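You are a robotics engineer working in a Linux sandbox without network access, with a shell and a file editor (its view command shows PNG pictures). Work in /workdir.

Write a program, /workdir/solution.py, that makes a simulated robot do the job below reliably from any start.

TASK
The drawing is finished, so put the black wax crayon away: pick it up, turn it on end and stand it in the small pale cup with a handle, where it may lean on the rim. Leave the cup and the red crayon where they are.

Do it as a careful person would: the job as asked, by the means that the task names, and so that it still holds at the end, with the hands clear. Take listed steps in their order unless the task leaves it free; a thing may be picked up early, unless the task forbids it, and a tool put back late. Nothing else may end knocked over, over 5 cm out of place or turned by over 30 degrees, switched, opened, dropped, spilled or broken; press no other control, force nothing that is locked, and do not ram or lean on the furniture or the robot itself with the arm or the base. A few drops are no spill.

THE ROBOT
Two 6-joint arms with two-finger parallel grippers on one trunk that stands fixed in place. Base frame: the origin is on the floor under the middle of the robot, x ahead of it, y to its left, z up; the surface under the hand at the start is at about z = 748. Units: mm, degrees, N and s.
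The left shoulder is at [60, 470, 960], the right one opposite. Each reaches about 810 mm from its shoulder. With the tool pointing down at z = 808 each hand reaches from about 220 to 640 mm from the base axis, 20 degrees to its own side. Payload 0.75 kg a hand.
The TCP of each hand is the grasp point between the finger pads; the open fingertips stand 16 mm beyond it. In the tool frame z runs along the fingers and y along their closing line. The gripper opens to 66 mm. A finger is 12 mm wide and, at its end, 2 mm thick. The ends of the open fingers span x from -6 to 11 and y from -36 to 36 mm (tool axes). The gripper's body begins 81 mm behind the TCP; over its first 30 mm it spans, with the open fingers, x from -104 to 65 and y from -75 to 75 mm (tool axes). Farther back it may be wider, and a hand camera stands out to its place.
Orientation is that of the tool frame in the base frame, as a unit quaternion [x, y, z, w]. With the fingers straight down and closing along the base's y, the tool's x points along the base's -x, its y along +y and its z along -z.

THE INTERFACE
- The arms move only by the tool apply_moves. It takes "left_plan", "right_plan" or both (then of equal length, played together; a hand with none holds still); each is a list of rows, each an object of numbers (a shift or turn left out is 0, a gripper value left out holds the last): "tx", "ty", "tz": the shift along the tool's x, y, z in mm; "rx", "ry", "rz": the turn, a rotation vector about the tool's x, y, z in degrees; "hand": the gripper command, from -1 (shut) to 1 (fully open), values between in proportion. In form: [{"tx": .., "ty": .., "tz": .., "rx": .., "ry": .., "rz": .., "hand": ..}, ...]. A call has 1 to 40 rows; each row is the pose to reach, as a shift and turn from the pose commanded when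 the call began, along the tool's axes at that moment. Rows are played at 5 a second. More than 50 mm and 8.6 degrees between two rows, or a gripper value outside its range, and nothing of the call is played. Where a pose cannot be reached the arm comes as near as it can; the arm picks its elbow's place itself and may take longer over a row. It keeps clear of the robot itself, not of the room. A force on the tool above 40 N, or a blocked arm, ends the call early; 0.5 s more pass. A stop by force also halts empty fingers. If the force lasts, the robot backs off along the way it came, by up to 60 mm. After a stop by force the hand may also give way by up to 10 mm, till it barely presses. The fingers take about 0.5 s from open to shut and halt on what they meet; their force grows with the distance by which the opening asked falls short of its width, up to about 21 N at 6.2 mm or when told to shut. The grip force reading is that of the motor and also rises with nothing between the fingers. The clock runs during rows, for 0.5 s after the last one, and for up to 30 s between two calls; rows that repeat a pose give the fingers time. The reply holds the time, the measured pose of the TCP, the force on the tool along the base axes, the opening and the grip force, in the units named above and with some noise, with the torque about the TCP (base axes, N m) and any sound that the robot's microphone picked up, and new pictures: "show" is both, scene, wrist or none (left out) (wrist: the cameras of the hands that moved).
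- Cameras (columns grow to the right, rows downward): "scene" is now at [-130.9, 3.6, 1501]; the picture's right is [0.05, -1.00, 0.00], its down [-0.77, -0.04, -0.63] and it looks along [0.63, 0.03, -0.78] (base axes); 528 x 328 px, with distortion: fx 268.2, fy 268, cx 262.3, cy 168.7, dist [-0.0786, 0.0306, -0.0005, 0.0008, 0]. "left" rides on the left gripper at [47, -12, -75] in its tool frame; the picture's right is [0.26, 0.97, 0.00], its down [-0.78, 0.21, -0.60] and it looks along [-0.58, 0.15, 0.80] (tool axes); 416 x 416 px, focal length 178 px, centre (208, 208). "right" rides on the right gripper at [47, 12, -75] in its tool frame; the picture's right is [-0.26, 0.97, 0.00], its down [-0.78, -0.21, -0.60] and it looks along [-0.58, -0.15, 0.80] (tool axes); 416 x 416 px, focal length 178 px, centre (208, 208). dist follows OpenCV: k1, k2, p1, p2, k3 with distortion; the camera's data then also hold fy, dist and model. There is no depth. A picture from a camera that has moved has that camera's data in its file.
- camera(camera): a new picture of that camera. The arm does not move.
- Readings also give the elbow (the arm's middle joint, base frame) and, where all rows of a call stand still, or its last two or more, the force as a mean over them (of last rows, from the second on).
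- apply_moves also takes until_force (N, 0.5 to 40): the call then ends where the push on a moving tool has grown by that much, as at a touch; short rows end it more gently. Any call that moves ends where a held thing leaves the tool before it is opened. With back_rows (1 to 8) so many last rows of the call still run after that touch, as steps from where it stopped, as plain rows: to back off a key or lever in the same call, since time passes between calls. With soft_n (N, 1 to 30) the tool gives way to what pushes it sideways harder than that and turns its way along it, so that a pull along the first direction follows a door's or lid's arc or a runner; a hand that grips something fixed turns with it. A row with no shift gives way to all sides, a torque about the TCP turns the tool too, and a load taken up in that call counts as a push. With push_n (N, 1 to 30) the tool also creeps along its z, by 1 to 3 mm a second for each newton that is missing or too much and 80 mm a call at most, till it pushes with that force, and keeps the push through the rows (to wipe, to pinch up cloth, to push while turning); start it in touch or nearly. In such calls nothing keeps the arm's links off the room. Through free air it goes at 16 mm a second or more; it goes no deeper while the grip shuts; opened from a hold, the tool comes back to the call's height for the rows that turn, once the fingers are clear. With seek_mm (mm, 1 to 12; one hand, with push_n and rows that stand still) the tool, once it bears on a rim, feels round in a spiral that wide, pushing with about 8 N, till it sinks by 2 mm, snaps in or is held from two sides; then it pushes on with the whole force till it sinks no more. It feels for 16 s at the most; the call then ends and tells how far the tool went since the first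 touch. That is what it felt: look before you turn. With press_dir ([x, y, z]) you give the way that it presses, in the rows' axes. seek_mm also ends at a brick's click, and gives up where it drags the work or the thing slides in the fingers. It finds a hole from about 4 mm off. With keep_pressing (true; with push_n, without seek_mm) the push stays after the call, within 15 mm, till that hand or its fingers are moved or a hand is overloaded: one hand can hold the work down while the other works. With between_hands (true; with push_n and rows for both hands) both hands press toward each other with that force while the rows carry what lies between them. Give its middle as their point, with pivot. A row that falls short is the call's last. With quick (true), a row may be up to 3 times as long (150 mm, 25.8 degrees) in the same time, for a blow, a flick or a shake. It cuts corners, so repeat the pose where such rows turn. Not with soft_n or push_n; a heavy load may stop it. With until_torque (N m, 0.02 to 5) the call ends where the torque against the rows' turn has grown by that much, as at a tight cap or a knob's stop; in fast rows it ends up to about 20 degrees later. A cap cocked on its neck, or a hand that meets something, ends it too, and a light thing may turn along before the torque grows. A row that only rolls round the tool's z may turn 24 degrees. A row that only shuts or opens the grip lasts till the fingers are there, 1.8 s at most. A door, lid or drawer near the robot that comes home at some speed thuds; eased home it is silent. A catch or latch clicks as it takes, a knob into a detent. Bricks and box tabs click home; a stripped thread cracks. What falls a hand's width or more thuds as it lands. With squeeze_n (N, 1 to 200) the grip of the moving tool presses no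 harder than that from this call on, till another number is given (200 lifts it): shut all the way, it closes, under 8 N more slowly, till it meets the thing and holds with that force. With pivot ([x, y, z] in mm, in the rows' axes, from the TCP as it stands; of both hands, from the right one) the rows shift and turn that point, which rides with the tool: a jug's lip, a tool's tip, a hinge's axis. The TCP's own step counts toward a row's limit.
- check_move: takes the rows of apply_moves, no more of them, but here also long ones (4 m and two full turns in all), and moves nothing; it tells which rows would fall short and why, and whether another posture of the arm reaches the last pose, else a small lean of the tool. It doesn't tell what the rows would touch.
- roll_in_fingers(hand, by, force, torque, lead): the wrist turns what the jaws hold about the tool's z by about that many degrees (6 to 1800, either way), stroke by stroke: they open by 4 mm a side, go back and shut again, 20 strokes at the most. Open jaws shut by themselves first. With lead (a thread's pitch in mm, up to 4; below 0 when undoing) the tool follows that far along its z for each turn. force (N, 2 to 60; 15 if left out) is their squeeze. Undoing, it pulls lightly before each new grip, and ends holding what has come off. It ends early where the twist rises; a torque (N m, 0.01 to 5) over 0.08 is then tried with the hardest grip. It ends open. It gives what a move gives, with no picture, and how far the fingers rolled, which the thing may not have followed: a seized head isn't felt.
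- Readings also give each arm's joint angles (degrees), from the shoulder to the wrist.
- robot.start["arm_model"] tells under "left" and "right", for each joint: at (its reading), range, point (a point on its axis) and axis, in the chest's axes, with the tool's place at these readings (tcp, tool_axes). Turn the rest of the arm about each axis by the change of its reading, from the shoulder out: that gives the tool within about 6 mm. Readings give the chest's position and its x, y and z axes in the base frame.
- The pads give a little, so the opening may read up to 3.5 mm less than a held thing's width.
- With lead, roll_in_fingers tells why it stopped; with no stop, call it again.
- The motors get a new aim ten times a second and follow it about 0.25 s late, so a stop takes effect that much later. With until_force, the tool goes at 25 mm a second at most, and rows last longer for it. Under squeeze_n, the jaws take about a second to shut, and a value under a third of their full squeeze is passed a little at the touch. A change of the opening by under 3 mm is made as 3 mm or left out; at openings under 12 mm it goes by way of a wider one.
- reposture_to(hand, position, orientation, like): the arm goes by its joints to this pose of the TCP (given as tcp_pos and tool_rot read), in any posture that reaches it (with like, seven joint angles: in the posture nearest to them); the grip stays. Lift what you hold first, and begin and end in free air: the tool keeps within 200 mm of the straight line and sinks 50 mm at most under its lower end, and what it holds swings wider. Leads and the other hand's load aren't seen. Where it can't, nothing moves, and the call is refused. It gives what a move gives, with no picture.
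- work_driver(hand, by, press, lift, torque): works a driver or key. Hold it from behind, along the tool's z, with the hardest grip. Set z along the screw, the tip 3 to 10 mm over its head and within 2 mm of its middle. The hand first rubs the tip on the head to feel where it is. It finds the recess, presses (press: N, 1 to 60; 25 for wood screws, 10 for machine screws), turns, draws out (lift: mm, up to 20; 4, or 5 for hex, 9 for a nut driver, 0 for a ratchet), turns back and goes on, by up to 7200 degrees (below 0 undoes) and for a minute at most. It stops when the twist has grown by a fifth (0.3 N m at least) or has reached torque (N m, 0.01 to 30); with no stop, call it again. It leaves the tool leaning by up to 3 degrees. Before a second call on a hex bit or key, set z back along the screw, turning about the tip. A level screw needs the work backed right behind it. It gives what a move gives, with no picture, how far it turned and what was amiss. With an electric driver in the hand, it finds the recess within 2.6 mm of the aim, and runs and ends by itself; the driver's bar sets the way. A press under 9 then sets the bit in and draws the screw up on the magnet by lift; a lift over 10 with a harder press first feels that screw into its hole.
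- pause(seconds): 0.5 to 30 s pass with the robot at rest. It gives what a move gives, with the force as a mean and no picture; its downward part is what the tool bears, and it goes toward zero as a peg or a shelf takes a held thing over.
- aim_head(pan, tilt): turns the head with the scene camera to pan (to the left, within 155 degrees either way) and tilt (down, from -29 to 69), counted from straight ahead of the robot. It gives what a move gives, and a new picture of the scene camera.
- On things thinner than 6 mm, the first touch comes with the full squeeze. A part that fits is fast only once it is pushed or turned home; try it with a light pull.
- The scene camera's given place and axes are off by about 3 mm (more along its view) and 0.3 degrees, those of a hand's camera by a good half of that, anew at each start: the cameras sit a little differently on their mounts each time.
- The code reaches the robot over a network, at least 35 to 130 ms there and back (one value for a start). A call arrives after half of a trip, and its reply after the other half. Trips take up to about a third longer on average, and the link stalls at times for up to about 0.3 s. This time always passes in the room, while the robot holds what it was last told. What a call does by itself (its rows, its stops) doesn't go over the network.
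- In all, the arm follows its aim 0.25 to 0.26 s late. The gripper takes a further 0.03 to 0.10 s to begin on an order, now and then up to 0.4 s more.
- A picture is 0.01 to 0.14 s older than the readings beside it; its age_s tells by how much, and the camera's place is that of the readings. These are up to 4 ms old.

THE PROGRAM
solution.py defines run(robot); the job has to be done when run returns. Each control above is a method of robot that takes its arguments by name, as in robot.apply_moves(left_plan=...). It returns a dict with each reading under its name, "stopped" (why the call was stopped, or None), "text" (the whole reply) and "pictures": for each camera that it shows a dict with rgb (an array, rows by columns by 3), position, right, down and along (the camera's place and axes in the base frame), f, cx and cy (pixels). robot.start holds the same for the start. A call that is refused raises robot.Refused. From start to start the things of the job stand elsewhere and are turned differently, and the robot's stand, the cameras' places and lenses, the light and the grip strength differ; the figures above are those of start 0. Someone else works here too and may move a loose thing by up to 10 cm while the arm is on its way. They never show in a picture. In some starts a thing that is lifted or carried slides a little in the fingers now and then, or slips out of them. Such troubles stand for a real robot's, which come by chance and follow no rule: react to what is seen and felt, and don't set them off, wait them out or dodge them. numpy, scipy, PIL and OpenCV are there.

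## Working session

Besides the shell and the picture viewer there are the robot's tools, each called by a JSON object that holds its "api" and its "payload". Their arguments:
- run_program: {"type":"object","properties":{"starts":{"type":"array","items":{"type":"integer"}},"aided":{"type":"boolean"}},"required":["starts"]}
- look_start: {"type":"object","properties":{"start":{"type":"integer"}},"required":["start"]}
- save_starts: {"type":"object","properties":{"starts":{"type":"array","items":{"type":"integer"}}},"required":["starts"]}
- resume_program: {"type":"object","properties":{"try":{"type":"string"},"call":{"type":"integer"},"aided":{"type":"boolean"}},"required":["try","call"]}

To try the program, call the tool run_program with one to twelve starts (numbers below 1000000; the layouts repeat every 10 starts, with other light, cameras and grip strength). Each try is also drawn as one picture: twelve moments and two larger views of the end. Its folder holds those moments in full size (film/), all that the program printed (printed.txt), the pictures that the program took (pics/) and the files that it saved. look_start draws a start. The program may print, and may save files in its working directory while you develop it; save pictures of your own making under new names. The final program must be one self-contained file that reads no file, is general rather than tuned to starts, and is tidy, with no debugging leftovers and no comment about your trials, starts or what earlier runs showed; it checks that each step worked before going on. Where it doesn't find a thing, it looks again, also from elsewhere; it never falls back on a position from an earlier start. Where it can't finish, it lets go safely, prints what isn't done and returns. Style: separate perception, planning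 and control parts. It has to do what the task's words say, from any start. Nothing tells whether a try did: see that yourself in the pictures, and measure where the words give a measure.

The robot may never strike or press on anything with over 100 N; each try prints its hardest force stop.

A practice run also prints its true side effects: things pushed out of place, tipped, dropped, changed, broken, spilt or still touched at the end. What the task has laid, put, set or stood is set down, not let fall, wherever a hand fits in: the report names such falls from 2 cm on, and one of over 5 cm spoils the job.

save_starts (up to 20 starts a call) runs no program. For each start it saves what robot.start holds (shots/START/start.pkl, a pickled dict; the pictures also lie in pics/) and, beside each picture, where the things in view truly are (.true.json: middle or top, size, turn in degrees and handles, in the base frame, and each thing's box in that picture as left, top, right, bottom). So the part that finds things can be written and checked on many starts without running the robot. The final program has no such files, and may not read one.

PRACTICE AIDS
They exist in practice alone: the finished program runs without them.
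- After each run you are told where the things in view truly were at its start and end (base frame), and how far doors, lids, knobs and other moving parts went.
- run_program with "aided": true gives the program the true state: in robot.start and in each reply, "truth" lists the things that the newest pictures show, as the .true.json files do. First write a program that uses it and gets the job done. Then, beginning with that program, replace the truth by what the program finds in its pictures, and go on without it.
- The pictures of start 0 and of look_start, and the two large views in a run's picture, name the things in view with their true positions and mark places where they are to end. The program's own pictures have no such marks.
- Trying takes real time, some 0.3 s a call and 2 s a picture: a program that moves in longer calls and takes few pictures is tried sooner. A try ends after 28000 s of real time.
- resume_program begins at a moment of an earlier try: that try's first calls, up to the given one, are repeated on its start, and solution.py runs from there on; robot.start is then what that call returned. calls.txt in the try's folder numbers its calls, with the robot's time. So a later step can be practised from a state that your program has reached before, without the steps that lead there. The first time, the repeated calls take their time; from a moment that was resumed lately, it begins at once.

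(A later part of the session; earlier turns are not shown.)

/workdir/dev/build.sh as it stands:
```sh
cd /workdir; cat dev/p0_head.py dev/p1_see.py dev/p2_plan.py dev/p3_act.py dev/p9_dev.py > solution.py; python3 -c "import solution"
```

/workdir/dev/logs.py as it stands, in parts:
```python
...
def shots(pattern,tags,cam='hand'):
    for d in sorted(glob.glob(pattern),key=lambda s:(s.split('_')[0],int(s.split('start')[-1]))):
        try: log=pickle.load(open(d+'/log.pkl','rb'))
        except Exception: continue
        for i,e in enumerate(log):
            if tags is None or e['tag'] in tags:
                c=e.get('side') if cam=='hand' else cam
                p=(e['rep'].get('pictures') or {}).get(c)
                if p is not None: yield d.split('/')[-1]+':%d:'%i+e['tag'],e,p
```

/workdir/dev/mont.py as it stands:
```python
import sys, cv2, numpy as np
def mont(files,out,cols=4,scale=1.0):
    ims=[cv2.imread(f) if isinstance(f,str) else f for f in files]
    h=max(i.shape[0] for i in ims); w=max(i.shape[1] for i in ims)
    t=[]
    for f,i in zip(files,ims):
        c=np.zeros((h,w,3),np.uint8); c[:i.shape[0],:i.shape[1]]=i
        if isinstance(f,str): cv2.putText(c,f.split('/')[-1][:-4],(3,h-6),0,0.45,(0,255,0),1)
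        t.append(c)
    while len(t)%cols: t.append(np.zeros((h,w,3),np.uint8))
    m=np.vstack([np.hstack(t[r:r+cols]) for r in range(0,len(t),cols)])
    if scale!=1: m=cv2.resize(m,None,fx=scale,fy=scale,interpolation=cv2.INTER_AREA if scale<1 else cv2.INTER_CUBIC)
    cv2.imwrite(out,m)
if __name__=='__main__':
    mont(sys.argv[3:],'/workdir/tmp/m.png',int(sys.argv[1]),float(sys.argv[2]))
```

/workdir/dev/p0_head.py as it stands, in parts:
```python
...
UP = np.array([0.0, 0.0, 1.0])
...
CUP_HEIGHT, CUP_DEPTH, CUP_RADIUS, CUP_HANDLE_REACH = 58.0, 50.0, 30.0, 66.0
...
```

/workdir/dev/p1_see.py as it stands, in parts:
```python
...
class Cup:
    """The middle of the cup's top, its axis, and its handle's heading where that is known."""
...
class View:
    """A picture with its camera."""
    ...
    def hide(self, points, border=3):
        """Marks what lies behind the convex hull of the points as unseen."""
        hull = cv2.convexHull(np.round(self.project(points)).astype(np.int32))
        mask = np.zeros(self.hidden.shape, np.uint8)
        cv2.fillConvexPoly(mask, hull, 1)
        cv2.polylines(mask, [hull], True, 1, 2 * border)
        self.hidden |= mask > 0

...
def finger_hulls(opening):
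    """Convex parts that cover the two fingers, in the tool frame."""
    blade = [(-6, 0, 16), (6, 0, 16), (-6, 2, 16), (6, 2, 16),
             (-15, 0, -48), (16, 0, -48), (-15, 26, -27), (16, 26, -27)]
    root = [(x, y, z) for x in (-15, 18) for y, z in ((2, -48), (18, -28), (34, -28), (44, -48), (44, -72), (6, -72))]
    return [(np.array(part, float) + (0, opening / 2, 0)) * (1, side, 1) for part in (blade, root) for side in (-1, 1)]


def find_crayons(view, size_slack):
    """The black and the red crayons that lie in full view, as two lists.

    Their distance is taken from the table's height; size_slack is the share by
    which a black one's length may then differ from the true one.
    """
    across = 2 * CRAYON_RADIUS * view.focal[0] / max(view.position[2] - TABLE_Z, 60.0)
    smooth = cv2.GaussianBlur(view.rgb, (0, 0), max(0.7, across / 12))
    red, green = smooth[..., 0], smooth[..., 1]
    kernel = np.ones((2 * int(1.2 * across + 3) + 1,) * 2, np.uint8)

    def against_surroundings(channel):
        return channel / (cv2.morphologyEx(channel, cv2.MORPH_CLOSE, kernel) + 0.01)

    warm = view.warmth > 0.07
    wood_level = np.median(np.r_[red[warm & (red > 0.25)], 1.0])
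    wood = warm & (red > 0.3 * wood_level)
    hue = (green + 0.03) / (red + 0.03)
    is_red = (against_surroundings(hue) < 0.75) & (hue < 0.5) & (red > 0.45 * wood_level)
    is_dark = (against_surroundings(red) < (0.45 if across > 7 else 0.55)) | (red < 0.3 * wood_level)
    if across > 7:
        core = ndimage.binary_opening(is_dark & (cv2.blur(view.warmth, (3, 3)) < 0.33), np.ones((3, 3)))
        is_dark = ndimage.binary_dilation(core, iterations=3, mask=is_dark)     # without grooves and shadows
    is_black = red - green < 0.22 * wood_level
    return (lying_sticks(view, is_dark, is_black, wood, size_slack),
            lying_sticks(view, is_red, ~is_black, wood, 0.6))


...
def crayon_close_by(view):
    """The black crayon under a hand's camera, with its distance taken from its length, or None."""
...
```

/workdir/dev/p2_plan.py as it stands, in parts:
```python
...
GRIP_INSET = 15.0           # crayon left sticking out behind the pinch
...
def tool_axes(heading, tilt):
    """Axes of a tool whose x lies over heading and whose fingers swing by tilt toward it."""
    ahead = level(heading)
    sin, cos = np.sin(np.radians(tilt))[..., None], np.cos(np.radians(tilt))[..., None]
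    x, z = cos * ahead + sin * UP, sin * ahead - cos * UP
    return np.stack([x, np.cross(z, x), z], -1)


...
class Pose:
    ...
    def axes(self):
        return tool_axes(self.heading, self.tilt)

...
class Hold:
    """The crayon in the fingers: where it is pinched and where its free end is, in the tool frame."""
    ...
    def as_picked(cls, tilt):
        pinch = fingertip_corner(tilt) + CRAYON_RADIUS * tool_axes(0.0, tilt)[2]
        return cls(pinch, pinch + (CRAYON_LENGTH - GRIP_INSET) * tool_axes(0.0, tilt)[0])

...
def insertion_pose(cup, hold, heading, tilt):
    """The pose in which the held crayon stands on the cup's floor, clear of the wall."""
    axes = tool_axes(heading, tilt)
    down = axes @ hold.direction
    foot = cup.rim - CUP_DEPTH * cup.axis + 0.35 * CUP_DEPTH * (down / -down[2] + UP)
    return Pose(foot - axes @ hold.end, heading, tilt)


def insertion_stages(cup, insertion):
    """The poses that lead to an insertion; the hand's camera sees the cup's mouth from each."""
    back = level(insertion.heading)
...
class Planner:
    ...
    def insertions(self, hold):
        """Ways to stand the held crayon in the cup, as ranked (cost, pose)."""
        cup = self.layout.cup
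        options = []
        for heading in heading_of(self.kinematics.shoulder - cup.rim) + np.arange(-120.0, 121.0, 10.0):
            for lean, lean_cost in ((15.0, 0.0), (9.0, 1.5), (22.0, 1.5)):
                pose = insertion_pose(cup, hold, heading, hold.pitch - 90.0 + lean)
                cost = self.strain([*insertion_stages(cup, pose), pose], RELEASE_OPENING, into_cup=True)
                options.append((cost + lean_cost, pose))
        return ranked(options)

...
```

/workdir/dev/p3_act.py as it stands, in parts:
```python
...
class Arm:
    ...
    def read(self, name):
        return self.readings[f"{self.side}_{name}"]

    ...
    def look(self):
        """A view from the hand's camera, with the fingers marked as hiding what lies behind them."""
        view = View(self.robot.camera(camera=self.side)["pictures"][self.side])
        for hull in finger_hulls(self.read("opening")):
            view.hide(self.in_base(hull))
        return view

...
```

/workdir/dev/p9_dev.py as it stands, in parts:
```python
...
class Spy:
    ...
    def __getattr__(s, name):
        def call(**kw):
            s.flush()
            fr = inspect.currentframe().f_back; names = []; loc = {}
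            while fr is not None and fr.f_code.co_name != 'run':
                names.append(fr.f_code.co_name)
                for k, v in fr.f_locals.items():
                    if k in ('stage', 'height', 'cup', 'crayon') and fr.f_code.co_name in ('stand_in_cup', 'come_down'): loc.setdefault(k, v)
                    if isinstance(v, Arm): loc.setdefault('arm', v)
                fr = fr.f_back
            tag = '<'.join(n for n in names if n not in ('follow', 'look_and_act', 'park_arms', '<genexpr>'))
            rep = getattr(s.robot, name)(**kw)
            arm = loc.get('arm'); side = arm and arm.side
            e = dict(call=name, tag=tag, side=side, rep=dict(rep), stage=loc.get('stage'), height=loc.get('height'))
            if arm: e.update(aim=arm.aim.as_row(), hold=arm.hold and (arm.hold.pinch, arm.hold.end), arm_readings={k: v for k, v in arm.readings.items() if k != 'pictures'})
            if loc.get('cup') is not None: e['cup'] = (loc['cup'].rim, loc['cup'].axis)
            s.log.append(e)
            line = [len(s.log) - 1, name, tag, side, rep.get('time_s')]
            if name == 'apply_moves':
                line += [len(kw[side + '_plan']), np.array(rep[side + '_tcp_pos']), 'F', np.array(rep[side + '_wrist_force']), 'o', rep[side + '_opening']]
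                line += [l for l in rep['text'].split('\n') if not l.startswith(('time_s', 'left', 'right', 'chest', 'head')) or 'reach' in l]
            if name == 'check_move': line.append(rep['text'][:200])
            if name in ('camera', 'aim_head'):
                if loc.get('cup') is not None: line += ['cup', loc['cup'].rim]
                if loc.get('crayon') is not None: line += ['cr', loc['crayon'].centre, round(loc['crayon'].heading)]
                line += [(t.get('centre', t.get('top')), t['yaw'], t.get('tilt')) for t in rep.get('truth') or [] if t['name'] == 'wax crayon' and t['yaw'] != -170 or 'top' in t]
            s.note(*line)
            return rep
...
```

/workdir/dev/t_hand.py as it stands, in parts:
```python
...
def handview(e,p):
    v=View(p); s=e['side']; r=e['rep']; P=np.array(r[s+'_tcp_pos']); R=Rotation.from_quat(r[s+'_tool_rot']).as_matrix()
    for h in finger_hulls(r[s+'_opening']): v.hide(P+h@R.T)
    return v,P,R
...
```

View /workdir/tmp/m.png

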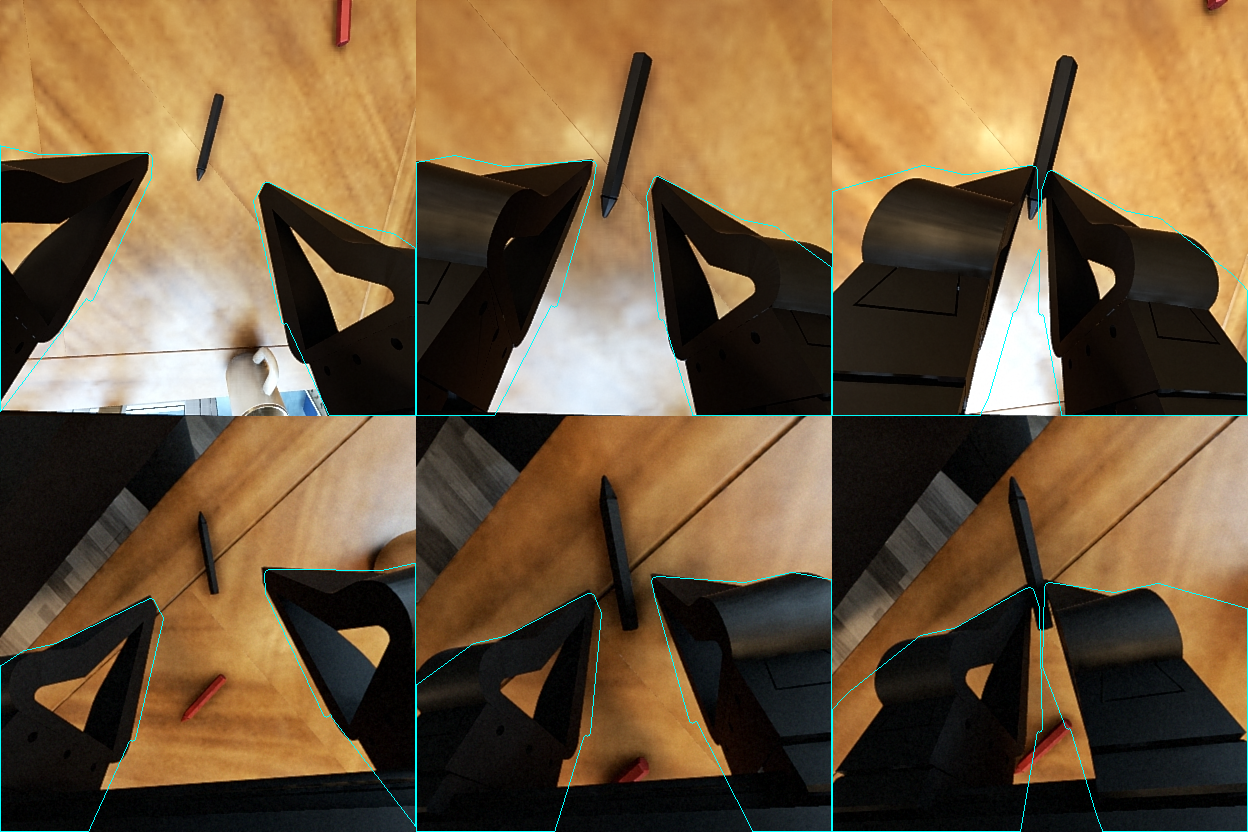

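```bash
cd /workdir; python3 dev/mont.py 4 1.0 runs/009_start3/pics/0{26,29,43,48,52,56,59,65}_right.png
```

```text
(no output)
```

View /workdir/tmp/m.png

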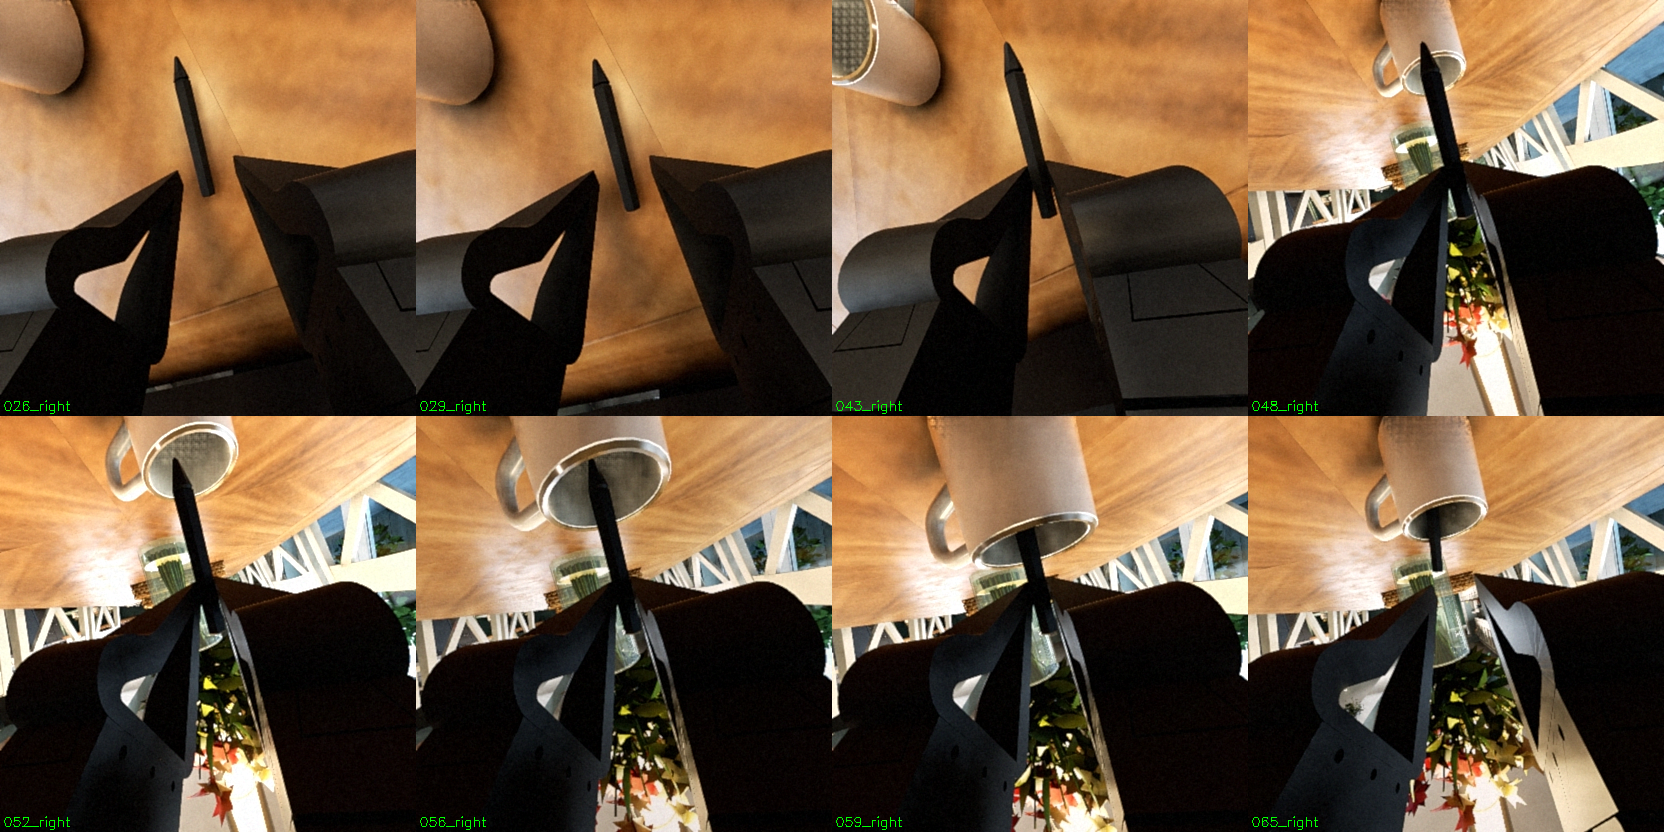

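```bash
cd /workdir; cat > tmp/x.py <<'EOF'
cup=Cup(np.array([0,0,806.]),UP)
def clear(tilt,lean,inset,op=22):
    global GRIP_INSET; GRIP_INSET=inset
    h=Hold.as_picked(tilt); p=insertion_pose(cup,h,0.,h.pitch-90+lean)
    zs=np.linspace(16,-48,65); xs=np.interp(-zs,[-16,0,27,48],[6,9,14,16]); ys=np.interp(-zs,[-16,27,48],[2,26,40])
    pts=np.array([(x,op/2+f*y,z) for x,y,z in zip(xs,ys,zs) for f in np.linspace(0,1,8)])
    w=p.position+pts@p.axes.T
    out=[]
    for e in ((0,0),(0,4),(4,0),(-4,0)):
        r=np.hypot(w[:,0]+e[0],np.abs(w[:,1])+e[1]); m=(r>24)&(r<30); out.append(w[m,2].min()-806)
    return np.round(out).astype(int)
for inset in (15,12):
  for tilt in (8,15,22,28): print(inset,tilt,[(lean,*map(int,clear(tilt,lean,inset))) for lean in (0,9,15,22,30)])
EOF
cat dev/p0_head.py dev/p1_see.py dev/p2_plan.py tmp/x.py > tmp/t.py; python3 tmp/t.py
```

```text
15 8 [(0, 5, 5, 5, 5), (9, 7, 6, 7, 7), (15, 7, 6, 7, 8), (22, 7, 1, 7, 1), (30, -3, -3, 6, -3)]
15 15 [(0, 8, 7, 7, 8), (9, 9, 8, 9, 10), (15, 10, 8, 10, 11), (22, 10, 7, 10, 1), (30, 9, -2, 9, -2)]
15 22 [(0, 10, 9, 9, 10), (9, 12, 10, 11, 13), (15, 13, 11, 12, 14), (22, 14, 9, 13, 14), (30, 12, -1, 12, -1)]
15 28 [(0, 12, 10, 11, 12), (9, 14, 12, 13, 15), (15, 16, 13, 15, 16), (22, 16, 11, 16, 16), (30, 14, 0, 15, 0)]
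12 8 [(0, 8, 8, 8, 8), (9, 10, 9, 10, 10), (15, 10, 9, 10, 10), (22, 10, 3, 10, 3), (30, -1, -1, 9, -1)]
12 15 [(0, 11, 10, 10, 11), (9, 13, 11, 12, 13), (15, 13, 11, 13, 14), (22, 13, 4, 13, 4), (30, 0, 0, 12, 0)]
12 22 [(0, 13, 12, 12, 13), (9, 15, 13, 15, 16), (15, 16, 13, 16, 17), (22, 16, 11, 16, 5), (30, 1, 1, 15, 1)]
12 28 [(0, 15, 13, 14, 15), (9, 17, 15, 16, 18), (15, 19, 15, 18, 19), (22, 19, 13, 19, 18), (30, 16, 2, 17, 2)]
```

```bash
cd /workdir; python3 - <<'EOF'
s=open('dev/p2_plan.py').read()
s=s.replace('''    """The pose in which the held crayon stands on the cup's floor, clear of the wall."""
    axes = tool_axes(heading, tilt)
    down = axes @ hold.direction
    foot = cup.rim - CUP_DEPTH * cup.axis + 0.35 * CUP_DEPTH * (down / -down[2] + UP)
''','''    """The pose in which the held crayon stands on the cup's floor, clear of the wall.

    Fingers that lie nearly level stay a little higher, to keep off the rim.
    """
    axes = tool_axes(heading, tilt)
    down = axes @ hold.direction
    depth = CUP_DEPTH - np.interp(hold.pitch, (8.0, 25.0), (5.0, 0.0))
    foot = cup.rim - depth * cup.axis + 0.35 * depth * (down / -down[2] + UP)
''')
s=s.replace("((15.0, 0.0), (9.0, 1.5), (22.0, 1.5))","((15.0, 0.0), (9.0, 1.5), (20.0, 1.5))")
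open('dev/p2_plan.py','w').write(s)
EOF
sh dev/build.sh
```

```text
(no output)
```

{"api": "run_program", "payload": {"starts": [13,14,15,16,17,18,19,20,21,22,25,26], "aided": true}}

```text
start 13: the program ran to its end; ended at 215 s after 163 calls; force stops 0; side effects: none; picture: runs/010_start13/film.png
truly, at the start (base frame, mm): wax crayon middle [307.0, -80.0, 753.0], turned -111.0 degrees; espresso cup top [458.0, -12.0, 755.0], turned -62.0 degrees; espresso cup middle [466.0, -27.0, 777.0], turned -62.0 degrees; wax crayon middle [471.0, -251.0, 753.0], turned -170.0 degrees
truly, at the end (base frame, mm): wax crayon middle [273.0, -154.0, 754.0], turned -8.0 degrees; espresso cup top [458.0, -12.0, 755.0], turned -62.0 degrees; wax crayon middle [471.0, -251.0, 753.0], turned -170.0 degrees
Looking again: the crayon isn't where it was seen.
Looking again: the crayon isn't where it was seen.
Looking again: the crayon isn't where it was seen.
Looking again: the crayon wasn't found.
Looking again: the crayon isn't where it was seen.
Looking again: the crayon isn't where it was seen.
Looking again: the crayon wasn't found.
Looking again: the crayon isn't where it was seen.
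Looking again: the crayon isn't where it was seen.
Looking again: the crayon wasn't found.
Looking again: the crayon isn't where it was seen.
Looking again: the crayon isn't where it was seen.
Not done: the black crayon doesn't stand in the cup.

start 14: the program ran to its end; ended at 54 s after 43 calls; force stops 0; side effects: none; picture: runs/010_start14/film.png
truly, at the start (base frame, mm): wax crayon middle [330.0, -246.0, 753.0], turned -69.0 degrees; espresso cup top [277.0, 10.0, 755.0], turned -150.0 degrees; espresso cup middle [262.0, 1.0, 777.0], turned -150.0 degrees; wax crayon middle [340.0, -328.0, 753.0], turned -170.0 degrees
truly, at the end (base frame, mm): wax crayon middle [278.0, 3.0, 792.0], turned -16.0 degrees; espresso cup top [278.0, 11.0, 755.0], turned -150.0 degrees; wax crayon middle [340.0, -328.0, 753.0], turned -170.0 degrees
The black crayon stands in the cup.

start 15: the program ran to its end; ended at 186 s after 153 calls; force stops 0; side effects: none; picture: runs/010_start15/film.png
truly, at the start (base frame, mm): wax crayon middle [270.0, 131.0, 753.0], turned 34.0 degrees; espresso cup top [376.0, 91.0, 755.0], turned 24.0 degrees; wax crayon middle [340.0, -92.0, 753.0], turned -170.0 degrees; espresso cup middle [392.0, 98.0, 777.0], turned 24.0 degrees; cut glass vase middle [770.0, -55.0, 866.0], turned 90.0 degrees
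truly, at the end (base frame, mm): wax crayon middle [370.0, 80.0, 794.0], turned -73.0 degrees; espresso cup top [376.0, 91.0, 755.0], turned 24.0 degrees; espresso cup middle [392.0, 98.0, 777.0], turned 24.0 degrees; wax crayon middle [340.0, -92.0, 753.0], turned -170.0 degrees
Looking again: the crayon isn't where it was seen.
Looking again: the crayon isn't where it was seen.
Looking again: the crayon isn't where it was seen.
Looking again: the crayon wasn't found.
Looking again: the crayon isn't where it was seen.
Looking again: the crayon isn't where it was seen.
Looking again: the crayon wasn't found.
Looking again: the crayon isn't where it was seen.
The black crayon stands in the cup.

start 16: the program ran to its end; ended at 64 s after 55 calls; force stops 0; side effects: wax crayon is still touched; picture: runs/010_start16/film.png
truly, at the start (base frame, mm): wax crayon middle [269.0, -49.0, 753.0], turned 60.0 degrees; espresso cup top [403.0, 84.0, 755.0], turned 22.0 degrees; espresso cup middle [419.0, 91.0, 777.0], turned 22.0 degrees; wax crayon middle [390.0, -165.0, 753.0], turned -170.0 degrees
truly, at the end (base frame, mm): wax crayon middle [320.0, -8.0, 933.0], turned 139.0 degrees; espresso cup top [403.0, 84.0, 755.0], turned 22.0 degrees; espresso cup middle [419.0, 91.0, 777.0], turned 22.0 degrees; wax crayon middle [390.0, -165.0, 753.0], turned -170.0 degrees
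Looking again: the crayon isn't where it was seen.
Looking again: a pose was out of reach.
Looking again: a pose was out of reach.
Looking again: a pose was out of reach.
Looking again: a pose was out of reach.
Looking again: a pose was out of reach.
Looking again: a pose was out of reach.
Looking again: a pose was out of reach.
Looking again: a pose was out of reach.
Looking again: a pose was out of reach.
Looking again: a pose was out of reach.
Looking again: a pose was out of reach.
While stopping: there is no room to lay the crayon down.
While stopping: a pose was out of reach.
Not done: the black crayon doesn't stand in the cup.

start 17: the program ran to its end; ended at 86 s after 61 calls; force stops 0; side effects: none; picture: runs/010_start17/film.png
truly, at the start (base frame, mm): wax crayon middle [384.0, -207.0, 753.0], turned 124.0 degrees; espresso cup top [286.0, 110.0, 755.0], turned 147.0 degrees; espresso cup middle [271.0, 120.0, 777.0], turned 147.0 degrees; wax crayon middle [340.0, -293.0, 753.0], turned -170.0 degrees; cut glass vase middle [770.0, -5.0, 866.0], turned 90.0 degrees
truly, at the end (base frame, mm): wax crayon middle [279.0, 124.0, 796.0], turned -120.0 degrees; espresso cup top [285.0, 109.0, 755.0], turned 149.0 degrees; wax crayon middle [340.0, -293.0, 753.0], turned -170.0 degrees; espresso cup middle [270.0, 118.0, 777.0], turned 149.0 degrees
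Looking again: the crayon isn't where it was seen.
Looking again: the crayon isn't where it was seen.
The black crayon stands in the cup.

start 18: the program ran to its end; ended at 81 s after 65 calls; force stops 1, the hardest at 40 N; side effects: none; picture: runs/010_start18/film.png
truly, at the start (base frame, mm): wax crayon middle [375.0, 50.0, 753.0], turned -135.0 degrees; espresso cup top [356.0, 210.0, 755.0], turned -19.0 degrees; wax crayon middle [340.0, -52.0, 753.0], turned -170.0 degrees; espresso cup middle [373.0, 204.0, 777.0], turned -19.0 degrees
truly, at the end (base frame, mm): wax crayon middle [351.0, 196.0, 796.0], turned -5.0 degrees; espresso cup top [357.0, 209.0, 755.0], turned -21.0 degrees; espresso cup middle [373.0, 203.0, 777.0], turned -21.0 degrees
Looking again: stopped in row 2 (right hand): the force on the tool passed its limit at 40 N (the readings are from after the stop); the commanded pose is now the measured one.
The black crayon stands in the cup.

start 19: the program ran to its end; ended at 150 s after 110 calls; force stops 0; side effects: none; picture: runs/010_start19/film.png
truly, at the start (base frame, mm): wax crayon middle [306.0, -13.0, 753.0], turned -14.0 degrees; espresso cup top [328.0, 117.0, 755.0], turned -92.0 degrees; espresso cup middle [327.0, 100.0, 777.0], turned -92.0 degrees; wax crayon middle [309.0, -301.0, 753.0], turned -170.0 degrees
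truly, at the end (base frame, mm): wax crayon middle [331.0, 118.0, 788.0], turned 171.0 degrees; espresso cup top [328.0, 117.0, 755.0], turned -92.0 degrees; wax crayon middle [309.0, -301.0, 753.0], turned -170.0 degrees; espresso cup middle [327.0, 100.0, 777.0], turned -92.0 degrees
Looking again: the crayon isn't where it was seen.
Looking again: the crayon isn't where it was seen.
The black crayon stands in the cup.

start 20: the program ran to its end; ended at 302 s after 247 calls; force stops 0; side effects: none; picture: runs/010_start20/film.png
truly, at the start (base frame, mm): wax crayon middle [301.0, -27.0, 753.0], turned 77.0 degrees; espresso cup top [415.0, 116.0, 755.0], turned 92.0 degrees; espresso cup middle [414.0, 133.0, 777.0], turned 92.0 degrees; wax crayon middle [340.0, -318.0, 753.0], turned -170.0 degrees
truly, at the end (base frame, mm): wax crayon middle [301.0, -27.0, 753.0], turned 77.0 degrees; espresso cup top [415.0, 116.0, 755.0], turned 92.0 degrees; wax crayon middle [340.0, -318.0, 753.0], turned -170.0 degrees; espresso cup middle [414.0, 133.0, 777.0], turned 92.0 degrees
Looking again: the crayon isn't where it was seen.
Looking again: the crayon isn't where it was seen.
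Looking again: the crayon wasn't found.
Looking again: the crayon isn't where it was seen.
Looking again: the crayon isn't where it was seen.
Looking again: the crayon isn't where it was seen.
Looking again: the crayon wasn't found.
Looking again: the crayon isn't where it was seen.
Looking again: the crayon isn't where it was seen.
Looking again: the crayon isn't where it was seen.
Looking again: the crayon wasn't found.
Looking again: the crayon isn't where it was seen.
Not done: the black crayon doesn't stand in the cup.

start 21: the program ran to its end; ended at 66 s after 55 calls; force stops 0; side effects: none; picture: runs/010_start21/film.png
truly, at the start (base frame, mm): wax crayon middle [376.0, -103.0, 753.0], turned 47.0 degrees; espresso cup top [248.0, 45.0, 755.0], turned -120.0 degrees; wax crayon middle [343.0, -301.0, 753.0], turned -170.0 degrees; espresso cup middle [239.0, 30.0, 777.0], turned -120.0 degrees
truly, at the end (base frame, mm): wax crayon middle [244.0, 47.0, 788.0], turned 2.0 degrees; espresso cup top [248.0, 45.0, 755.0], turned -120.0 degrees; wax crayon middle [343.0, -301.0, 753.0], turned -170.0 degrees
Looking again: the crayon isn't where it was seen.
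The black crayon stands in the cup.

start 22: the program ran to its end; ended at 62 s after 51 calls; force stops 0; side effects: none; picture: runs/010_start22/film.png
truly, at the start (base frame, mm): wax crayon middle [457.0, 60.0, 753.0], turned -11.0 degrees; espresso cup top [387.0, 352.0, 755.0], turned -103.0 degrees; espresso cup middle [383.0, 335.0, 777.0], turned -103.0 degrees; wax crayon middle [340.0, -78.0, 753.0], turned -170.0 degrees
truly, at the end (base frame, mm): wax crayon middle [389.0, 337.0, 796.0], turned 174.0 degrees; espresso cup top [387.0, 352.0, 755.0], turned -103.0 degrees; espresso cup middle [383.0, 335.0, 777.0], turned -103.0 degrees; wax crayon middle [340.0, -78.0, 753.0], turned -170.0 degrees
The black crayon stands in the cup.

start 25: the program ran to its end; ended at 63 s after 51 calls; force stops 0; side effects: none; picture: runs/010_start25/film.png
truly, at the start (base frame, mm): wax crayon middle [270.0, 131.0, 753.0], turned 34.0 degrees; espresso cup top [376.0, 91.0, 755.0], turned 24.0 degrees; espresso cup middle [392.0, 98.0, 777.0], turned 24.0 degrees; wax crayon middle [340.0, -92.0, 753.0], turned -170.0 degrees
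truly, at the end (base frame, mm): wax crayon middle [373.0, 78.0, 793.0], turned -17.0 degrees; espresso cup top [376.0, 91.0, 755.0], turned 24.0 degrees; espresso cup middle [392.0, 98.0, 777.0], turned 24.0 degrees; wax crayon middle [340.0, -92.0, 753.0], turned -170.0 degrees
The black crayon stands in the cup.

start 26: the program ran to its end; ended at 238 s after 188 calls; force stops 0; side effects: none; picture: runs/010_start26/film.png
truly, at the start (base frame, mm): wax crayon middle [269.0, -49.0, 753.0], turned 60.0 degrees; espresso cup top [403.0, 84.0, 755.0], turned 22.0 degrees; wax crayon middle [390.0, -165.0, 753.0], turned -170.0 degrees; espresso cup middle [419.0, 90.0, 777.0], turned 22.0 degrees
truly, at the end (base frame, mm): wax crayon middle [269.0, -49.0, 753.0], turned 60.0 degrees; espresso cup top [403.0, 84.0, 755.0], turned 22.0 degrees; wax crayon middle [390.0, -165.0, 753.0], turned -170.0 degrees; espresso cup middle [419.0, 90.0, 777.0], turned 22.0 degrees
Looking again: the crayon isn't where it was seen.
Looking again: the crayon isn't where it was seen.
Looking again: the crayon wasn't found.
Looking again: the crayon isn't where it was seen.
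Looking again: the crayon isn't where it was seen.
Looking again: the crayon wasn't found.
Looking again: the crayon isn't where it was seen.
Looking again: the crayon isn't where it was seen.
Looking again: the crayon wasn't found.
Looking again: the crayon isn't where it was seen.
Looking again: the crayon isn't where it was seen.
Looking again: the crayon wasn't found.
Not done: the black crayon doesn't stand in the cup.
```

```bash
cd /workdir; for s in 13 20 26 15; do echo "== $s"; grep -E "camera|aim_head" runs/010_start$s/trace.txt | cut -c1-170 | head -12; done
```

```text
== 13
5 aim_head survey None 7.2 ([307.0, -80.0, 753.0], -111.0, 0) ([458.0, -12.0, 755.0], -62.0, None)
8 camera look<come_down<fetch right None cr [303.8 -80.1 753.5] 159 ([307.0, -80.0, 753.0], -111.0, 0) ([458.0, -12.0, 755.0], -62.0, None)
10 camera look<come_down<fetch right None cr [298.8 -88.3 754.8] -19 ([273.0, -154.0, 754.0], -8.0, 162) ([458.0, -12.0, 755.0], -62.0, None)
14 aim_head survey None 20.8 ([273.0, -154.0, 754.0], -8.0, 162) ([458.0, -12.0, 755.0], -62.0, None)
17 camera look<come_down<fetch right None cr [ 269.6 -150.6  753.5] 82 ([273.0, -154.0, 754.0], -8.0, 162) ([458.0, -12.0, 755.0], -62.0, None)
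20 aim_head survey None 31.3 ([273.0, -154.0, 754.0], -8.0, 162) ([458.0, -12.0, 755.0], -62.0, None)
23 camera look<come_down<fetch right None cr [ 269.4 -152.2  753.5] 82 ([273.0, -154.0, 754.0], -8.0, 162) ([458.0, -12.0, 755.0], -62.0, None)
26 aim_head survey None 41.8 ([273.0, -154.0, 754.0], -8.0, 162) ([458.0, -12.0, 755.0], -62.0, None)
29 camera look<search_for_crayon left None ([273.0, -154.0, 754.0], -8.0, 162) ([458.0, -12.0, 755.0], -62.0, None)
34 camera look<scout<search_for_crayon left None ([273.0, -154.0, 754.0], -8.0, 162) ([458.0, -12.0, 755.0], -62.0, None)
37 camera look<scout<search_for_crayon left None ([273.0, -154.0, 754.0], -8.0, 162) ([458.0, -12.0, 755.0], -62.0, None)
40 camera look<scout<search_for_crayon left None ([273.0, -154.0, 754.0], -8.0, 162) ([458.0, -12.0, 755.0], -62.0, None)
== 20
5 aim_head survey None 7.6 ([301.0, -27.0, 753.0], 77.0, 0) ([415.0, 116.0, 755.0], 92.0, None)
8 camera look<come_down<fetch right None cr [301.6 -24.7 753.5] 168 ([301.0, -27.0, 753.0], 77.0, 0) ([415.0, 116.0, 755.0], 92.0, None)
10 camera look<come_down<fetch right None cr [299.9 -32.1 742. ] -15 ([301.0, -27.0, 753.0], 77.0, 0) ([415.0, 116.0, 755.0], 92.0, None)
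12 camera look<come_down<fetch right None cr [298.  -30.7 744.1] -15 ([301.0, -27.0, 753.0], 77.0, 0) ([415.0, 116.0, 755.0], 92.0, None)
16 aim_head survey None 21.6 ([301.0, -27.0, 753.0], 77.0, 0) ([415.0, 116.0, 755.0], 92.0, None)
19 camera look<come_down<fetch right None cr [301.8 -24.6 753.5] 168 ([301.0, -27.0, 753.0], 77.0, 0) ([415.0, 116.0, 755.0], 92.0, None)
22 camera look<come_down<fetch right None cr [300.1 -32.4 741.1] -15 ([301.0, -27.0, 753.0], 77.0, 0) ([415.0, 116.0, 755.0], 92.0, None)
26 aim_head survey None 35.2 ([301.0, -27.0, 753.0], 77.0, 0) ([415.0, 116.0, 755.0], 92.0, None)
29 camera look<search_for_crayon left None ([301.0, -27.0, 753.0], 77.0, 0) ([415.0, 116.0, 755.0], 92.0, None)
34 camera look<scout<search_for_crayon left None ([301.0, -27.0, 753.0], 77.0, 0)
37 camera look<scout<search_for_crayon left None ([301.0, -27.0, 753.0], 77.0, 0) ([415.0, 116.0, 755.0], 92.0, None)
40 camera look<scout<search_for_crayon left None ([301.0, -27.0, 753.0], 77.0, 0) ([415.0, 116.0, 755.0], 92.0, None)
== 26
5 aim_head survey None 6.9 ([269.0, -49.0, 753.0], 60.0, 0) ([403.0, 84.0, 755.0], 22.0, None)
8 camera look<come_down<fetch right None cr [268.6 -51.7 753.5] 149 ([269.0, -49.0, 753.0], 60.0, 0) ([403.0, 84.0, 755.0], 22.0, None)
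11 aim_head survey None 16.2 ([269.0, -49.0, 753.0], 60.0, 0) ([403.0, 84.0, 755.0], 22.0, None)
14 camera look<come_down<fetch right None cr [268.6 -51.8 753.5] 149 ([269.0, -49.0, 753.0], 60.0, 0) ([403.0, 84.0, 755.0], 22.0, None)
17 aim_head survey None 25.5 ([269.0, -49.0, 753.0], 60.0, 0) ([403.0, 84.0, 755.0], 22.0, None)
20 camera look<search_for_crayon left None ([269.0, -49.0, 753.0], 60.0, 0) ([403.0, 84.0, 755.0], 22.0, None)
25 camera look<scout<search_for_crayon left None ([269.0, -49.0, 753.0], 60.0, 0) ([403.0, 84.0, 755.0], 22.0, None)
28 camera look<scout<search_for_crayon left None ([269.0, -49.0, 753.0], 60.0, 0) ([403.0, 84.0, 755.0], 22.0, None)
31 camera look<scout<search_for_crayon left None ([269.0, -49.0, 753.0], 60.0, 0) ([403.0, 84.0, 755.0], 22.0, None)
34 camera look<scout<search_for_crayon left None ([269.0, -49.0, 753.0], 60.0, 0) ([403.0, 84.0, 755.0], 22.0, None)
39 camera look<scout<search_for_crayon right None ([269.0, -49.0, 753.0], 60.0, 0) ([403.0, 84.0, 755.0], 22.0, None)
42 camera look<scout<search_for_crayon right None ([269.0, -49.0, 753.0], 60.0, 0) ([403.0, 84.0, 755.0], 22.0, None)
== 15
5 aim_head survey None 6.8 ([270.0, 131.0, 753.0], 34.0, 0) ([376.0, 91.0, 755.0], 24.0, None)
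8 camera look<come_down<fetch left None cr [267.6 127.3 753.5] 123 ([270.0, 131.0, 753.0], 34.0, 0) ([376.0, 91.0, 755.0], 24.0, None)
10 camera look<come_down<fetch left None cr [262.2 126.5 755.8] -55 ([326.0, 173.0, 754.0], 136.0, 122) ([376.0, 91.0, 755.0], 24.0, None)
14 aim_head survey None 19.2 ([337.0, 185.0, 754.0], 136.0, 123) ([376.0, 91.0, 755.0], 24.0, None)
17 camera look<come_down<fetch left None cr [332.7 181.3 753.5] -134 ([337.0, 185.0, 754.0], 136.0, 123) ([376.0, 91.0, 755.0], 24.0, None)
20 aim_head survey None 26.8 ([337.0, 185.0, 754.0], 136.0, 123) ([376.0, 91.0, 755.0], 24.0, None)
23 camera look<come_down<fetch left None cr [332.7 181.3 753.5] -134 ([337.0, 185.0, 754.0], 136.0, 123) ([376.0, 91.0, 755.0], 24.0, None)
26 aim_head survey None 34.5 ([337.0, 185.0, 754.0], 136.0, 123) ([376.0, 91.0, 755.0], 24.0, None)
29 camera look<search_for_crayon left None ([337.0, 185.0, 754.0], 136.0, 123) ([376.0, 91.0, 755.0], 24.0, None)
34 camera look<scout<search_for_crayon left None ([337.0, 185.0, 754.0], 136.0, 123) ([376.0, 91.0, 755.0], 24.0, None)
37 camera look<scout<search_for_crayon left None ([337.0, 185.0, 754.0], 136.0, 123) ([376.0, 91.0, 755.0], 24.0, None)
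40 camera look<scout<search_for_crayon left None ([337.0, 185.0, 754.0], 136.0, 123) ([376.0, 91.0, 755.0], 24.0, None)
```

```bash
cd /workdir; echo == 16; sed -n '14,48p' runs/010_start16/trace.txt | cut -c1-420; echo == 18; sed -n '5,22p' runs/010_start18/trace.txt | cut -c1-260
```

```text
== 16
13 apply_moves travel<park right 18.6 15 [ 321.3 -430.3  997.5] F [ 8.7  1.9 -2.6] o 30.0
14 aim_head survey None 19.6 ([331.0, -7.0, 754.0], 142.0, 169) ([403.0, 84.0, 755.0], 22.0, None)
    dbg {'find_cup': array([45.,  0.]), 'handle': array([39.,  3.])}
15 check_move can_follow<travel<fetch right None right hand would fall short: row 8, 9, 10, 11, 12 (row 8: joint 6 at its end (1 is at the shoulder); short by 8.0 mm and 60.0 degrees; another posture of the arm reaches the last pose)
16 check_move can_follow<travel<fetch right None right hand would fall short: row 8, 9, 10, 11 (row 8: joint 6 at its end (1 is at the shoulder); short by 8.0 mm and 45.0 degrees; another posture of the arm reaches the last pose)
17 check_move can_follow<travel<fetch right None right hand would fall short: row 8, 9, 10, 11 (row 8: joint 6 at its end (1 is at the shoulder); short by 8.0 mm and 48.0 degrees; another posture of the arm reaches the last pose)
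18 check_move can_follow<travel<fetch right None right hand would fall short: row 8, 9, 10, 11, 12 (row 8: joint 6 at its end (1 is at the shoulder); short by 8.0 mm and 57.0 degrees; another posture of the arm reaches the last pose)
19 check_move can_follow<travel<fetch left None every row is in reach
20 apply_moves travel<fetch left 27.1 23 [312.8 -38.1 851.5] F [-10.4  30.6  -1.5] o 30.0
21 camera look<come_down<fetch left None cr [336.5  -7.1 753.5] -129 ([331.0, -7.0, 754.0], 142.0, 169) ([403.0, 84.0, 755.0], 22.0, None)
22 apply_moves reach<come_down<fetch left 28.4 3 [322.  -34.9 804.9] F [ 1.9 -5.7  4.6] o 30.0
23 camera look<come_down<fetch left None cr [339.5 -12.5 751.1] -132 ([331.0, -7.0, 754.0], 142.0, 169) ([403.0, 84.0, 755.0], 22.0, None)
24 apply_moves reach<come_down<fetch left 29.5 2 [320.9 -29.1 775.2] F [ 1.8 -6.6  3.5] o 30.0
25 apply_moves reach<come_down<fetch left 30.4 2 [319.7 -29.1 773. ] F [-10.5  27.2   3.3] o 30.0
26 apply_moves reach<come_down<fetch left 31.4 2 [319.7 -30.5 777.2] F [-11.1  27.8   4.2] o 30.0
27 camera look<come_down<fetch left None cr [336.2 -12.6 750.2] -132 ([331.0, -7.0, 754.0], 142.0, 169) ([403.0, 84.0, 755.0], 22.0, None)
28 apply_moves reach<come_down<fetch left 32.5 2 [317.3 -32.8 775.9] F [-1.6  3.2  4.6] o 30.0
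29 apply_moves reach<come_down<fetch left 33.5 2 [317.7 -33.6 775.2] F [ 2.3 -5.6  4.6] o 30.0
30 apply_moves reach<come_down<fetch left 34.4 2 [315.7 -29.2 767.1] F [  4.4 -13.6   1.4] o 30.0
31 apply_moves reach<come_down<fetch left 35.4 2 [316.4 -30.5 772.8] F [-9.6 22.6  1.4] o 30.0
32 apply_moves touch_down<come_down<fetch left 36.5 3 [316.8 -31.1 773.2] F [-10.5  23.7   2.9] o 30.0
33 apply_moves touch_down<come_down<fetch left 37.7 3 [317.2 -32.  773.1] F [-1.5  3.   2.9] o 30.0
34 apply_moves touch_down<come_down<fetch left 38.9 3 [317.1 -31.5 770.2] F [-6.1 15.7  4.9] o 30.0
35 apply_moves touch_down<come_down<fetch left 40.1 3 [317.7 -32.5 769.9] F [-3.2  5.5  4.9] o 30.0
36 apply_moves touch_down<come_down<fetch left 41.2 3 [317.6 -32.3 767.9] F [-5.1 10.6  4.7] o 30.0
37 apply_moves touch_down<come_down<fetch left 42.4 3 [317.8 -33.  766.4] F [-1.2  0.5  5.5] o 30.0
38 apply_moves touch_down<come_down<fetch left 43.6 3 [318.  -32.9 763.4] F [-1.1  1.5  5. ] o 30.0
39 apply_moves touch_down<come_down<fetch left 44.7 3 [317.8 -32.8 762.7] F [-9.  21.3  6.8] o 29.7
40 apply_moves touch_down<come_down<fetch left 45.9 3 [318.1 -33.  762.6] F [-1.9  1.5 10.4] o 29.2
41 apply_moves touch_down<come_down<fetch left 46.9 2 [318.  -33.  762.6] F [-2.3  2.4  7.5] o 29.2
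42 apply_moves shut<pick_up<fetch left 48.4 4 [318.7 -32.9 762.5] F [-10.6  24.2   5.9] o 9.5
43 apply_moves reach<pick_up<fetch left 49.8 4 [304.2 -34.5 820.3] F [-0.2  2.4 -6.3] o 9.5
44 apply_moves reach<pick_up<fetch left 50.7 2 [309.6 -50.3 867.6] F [-3.1 11.1  1.2] o 9.5 left hand out of reach, approached as far as the arm can: row 1 (row 1: joint 2 at its end (1 is at the shoulder); short by 3.0 mm and 0.0 degrees)
45 apply_moves park left 51.5 15 [308.3 -47.2 867.8] F [ 1.4 -3.5 -2.4] o 9.5 left hand out of reach, approached as far as the arm can: row 1 (row 1: the arm is stretched; short by 13.0 mm and 0.0 degrees)
46 apply_moves park left 52.4 15 [307.2 -44.2 869. ] F [ 2.7 -7.5 -5.5] o 9.5 left hand out of reach, approached as far as the arm can: row 1 (row 1: joint 2 at its end (1 is at the shoulder); short by 13.0 mm and 0.0 degrees)
== 18
5 aim_head survey None 7.0 ([375.0, 50.0, 753.0], -135.0, 0) ([356.0, 210.0, 755.0], -19.0, None)
    dbg {'find_cup': array([44., 30.]), 'handle': array([15.,  6.])}
6 check_move can_follow<travel<fetch left None left hand would fall short: row 8, 9, 10, 11 (row 8: joint 6 at its end (1 is at the shoulder); short by 7.0 mm and 45.0 degrees; another posture of the arm reaches the last pose)
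7 check_move can_follow<travel<fetch left None left hand would fall short: row 8, 9, 10, 11, 12 (row 8: joint 6 at its end (1 is at the shoulder); short by 7.0 mm and 57.0 degrees; another posture of the arm reaches the last pose)
8 check_move can_follow<travel<fetch left None left hand would fall short: row 8, 9, 10, 11, 12 (row 8: joint 6 at its end (1 is at the shoulder); short by 7.0 mm and 59.0 degrees; another posture of the arm reaches the last pose)
9 check_move can_follow<travel<fetch left None left hand would fall short: row 8, 9, 10, 11 (row 8: joint 6 at its end (1 is at the shoulder); short by 7.0 mm and 48.0 degrees; another posture of the arm reaches the last pose)
10 check_move can_follow<travel<fetch right None every row is in reach
11 apply_moves travel<fetch right 13.4 17 [398.7  13.1 853.3] F [-23.1 -23.8  -0.2] o 30.0
12 camera look<come_down<fetch right None cr [366.   46.9 753.5] 134 ([375.0, 50.0, 753.0], -135.0, 0) ([356.0, 210.0, 755.0], -19.0, None)
13 apply_moves reach<come_down<fetch right 14.9 4 [389.2  32.8 788.2] F [-16.6 -20.6   4.7] o 30.0
14 camera look<come_down<fetch right None cr [371.4  51.4 736.8] -44 ([375.0, 50.0, 753.0], -135.0, 0) ([356.0, 210.0, 755.0], -19.0, None)
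15 apply_moves reach<come_down<fetch right 16.1 2 [389.5  33.5 771.1] F [-10.7 -12.1   5.4] o 30.0
16 apply_moves reach<come_down<fetch right 17.1 2 [388.5  29.7 763.5] F [11.8 12.8  0.6] o 30.0
17 apply_moves reach<come_down<fetch right 18.1 2 [388.7  28.8 765.9] F [-17.1 -16.3   0.8] o 30.0
18 apply_moves reach<come_down<fetch right 19.1 2 [392.1  31.5 776.2] F [-22.3 -24.    3.1] o 30.0
19 apply_moves reach<come_down<fetch right 20.1 2 [393.6  32.8 775.6] F [8.  7.  3.8] o 30.0
20 camera look<come_down<fetch right None cr [369.7  50.5 743.4] -44 ([375.0, 50.0, 753.0], -135.0, 0) ([356.0, 210.0, 755.0], -19.0, None)
21 apply_moves reach<come_down<fetch right 21.2 2 [389.9  28.1 758.8] F [11.8 11.6  1.2] o 30.0
```

```bash
cd /workdir; cat > dev/t_log.py <<'EOF'
import sys,time,pickle,glob; sys.path.insert(0,'dev')
from mont import mont
np.set_printoptions(precision=1,suppress=True,linewidth=200)
class _U(pickle.Unpickler):
    def find_class(s,m,n):
        try: return super().find_class(m,n)
        except Exception: return globals()[n]
def entries(pattern):
    for d in sorted(glob.glob(pattern),key=lambda s:(s.split('_')[0],int(s.split('start')[-1]))):
        try: log=_U(open(d+'/log.pkl','rb')).load()
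        except Exception as x: continue
        for i,e in enumerate(log):
            if 'call' in e: yield d.split('/')[-1].replace('_start','/')+':%d'%i,e
def hview(e):
    s=e['side']; r=e['arm_readings']; v=View(e['rep']['pictures'][s]); P=np.array(r[s+'_tcp_pos']); R=Rotation.from_quat(r[s+'_tool_rot']).as_matrix()
    for h in finger_hulls(r[s+'_opening']): v.hide(P+h@R.T)
    return v,P,R
def draw(v,n=''):
    im=(v.rgb[:,:,::-1]*255).astype(np.uint8).copy()
    cs,_=cv2.findContours(v.hidden.astype(np.uint8),cv2.RETR_LIST,cv2.CHAIN_APPROX_NONE); cv2.drawContours(im,cs,-1,(255,255,0),1)
    cv2.putText(im,n,(5,im.shape[0]-6),0,0.5,(0,255,255),1)
    return im
def black(e):
    T=[t for t in e['rep'].get('truth') or [] if t['name']=='wax crayon' and not (t['yaw']==-170 and t['tilt']==0)]
    return T[0] if T else None
def truecup(e):
    T=[t for t in e['rep'].get('truth') or [] if 'top' in t]
    return T[0] if T else None
EOF
cat > dev/t_miss.py <<'EOF'
ims=[]; seen={}; tot=0; bad=[]
for n,e in entries(sys.argv[1]):
    if e['call']=='camera' and 'come_down' in e['tag']:
        v,P,R=hview(e); c=crayon_close_by(v); t=black(e); tot+=1
        if t is None: continue
        off=(np.array(t['centre'])-P)@tool_axes(e['aim'][3],0.)
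        if abs(off[1])>22 or not 5<off[0]<70: continue
        if c is None or np.linalg.norm(c.centre-t['centre'])>25:
            bad.append(n); k=n.split(':')[0]; seen[k]=seen.get(k,0)+1
            if seen[k]<=2: ims.append(draw(v,n))
print(tot,len(bad),bad)
if ims: mont(ims[:12],'tmp/m.png',4)
EOF
cat dev/p0_head.py dev/p1_see.py dev/p2_plan.py dev/t_log.py dev/t_miss.py > tmp/t.py; python3 tmp/t.py 'runs/010_*'
```

```text
84 32 ['010/13:17', '010/13:23', '010/13:63', '010/13:69', '010/13:109', '010/13:115', '010/13:155', '010/13:161', '010/15:17', '010/15:23', '010/15:63', '010/15:69', '010/15:109', '010/17:17', '010/19:18', '010/20:12', '010/20:22', '010/20:65', '010/20:74', '010/20:111', '010/20:155', '010/20:164', '010/20:200', '010/20:244', '010/26:8', '010/26:14', '010/26:54', '010/26:60', '010/26:100', '010/26:106', '010/26:146', '010/26:152']
```

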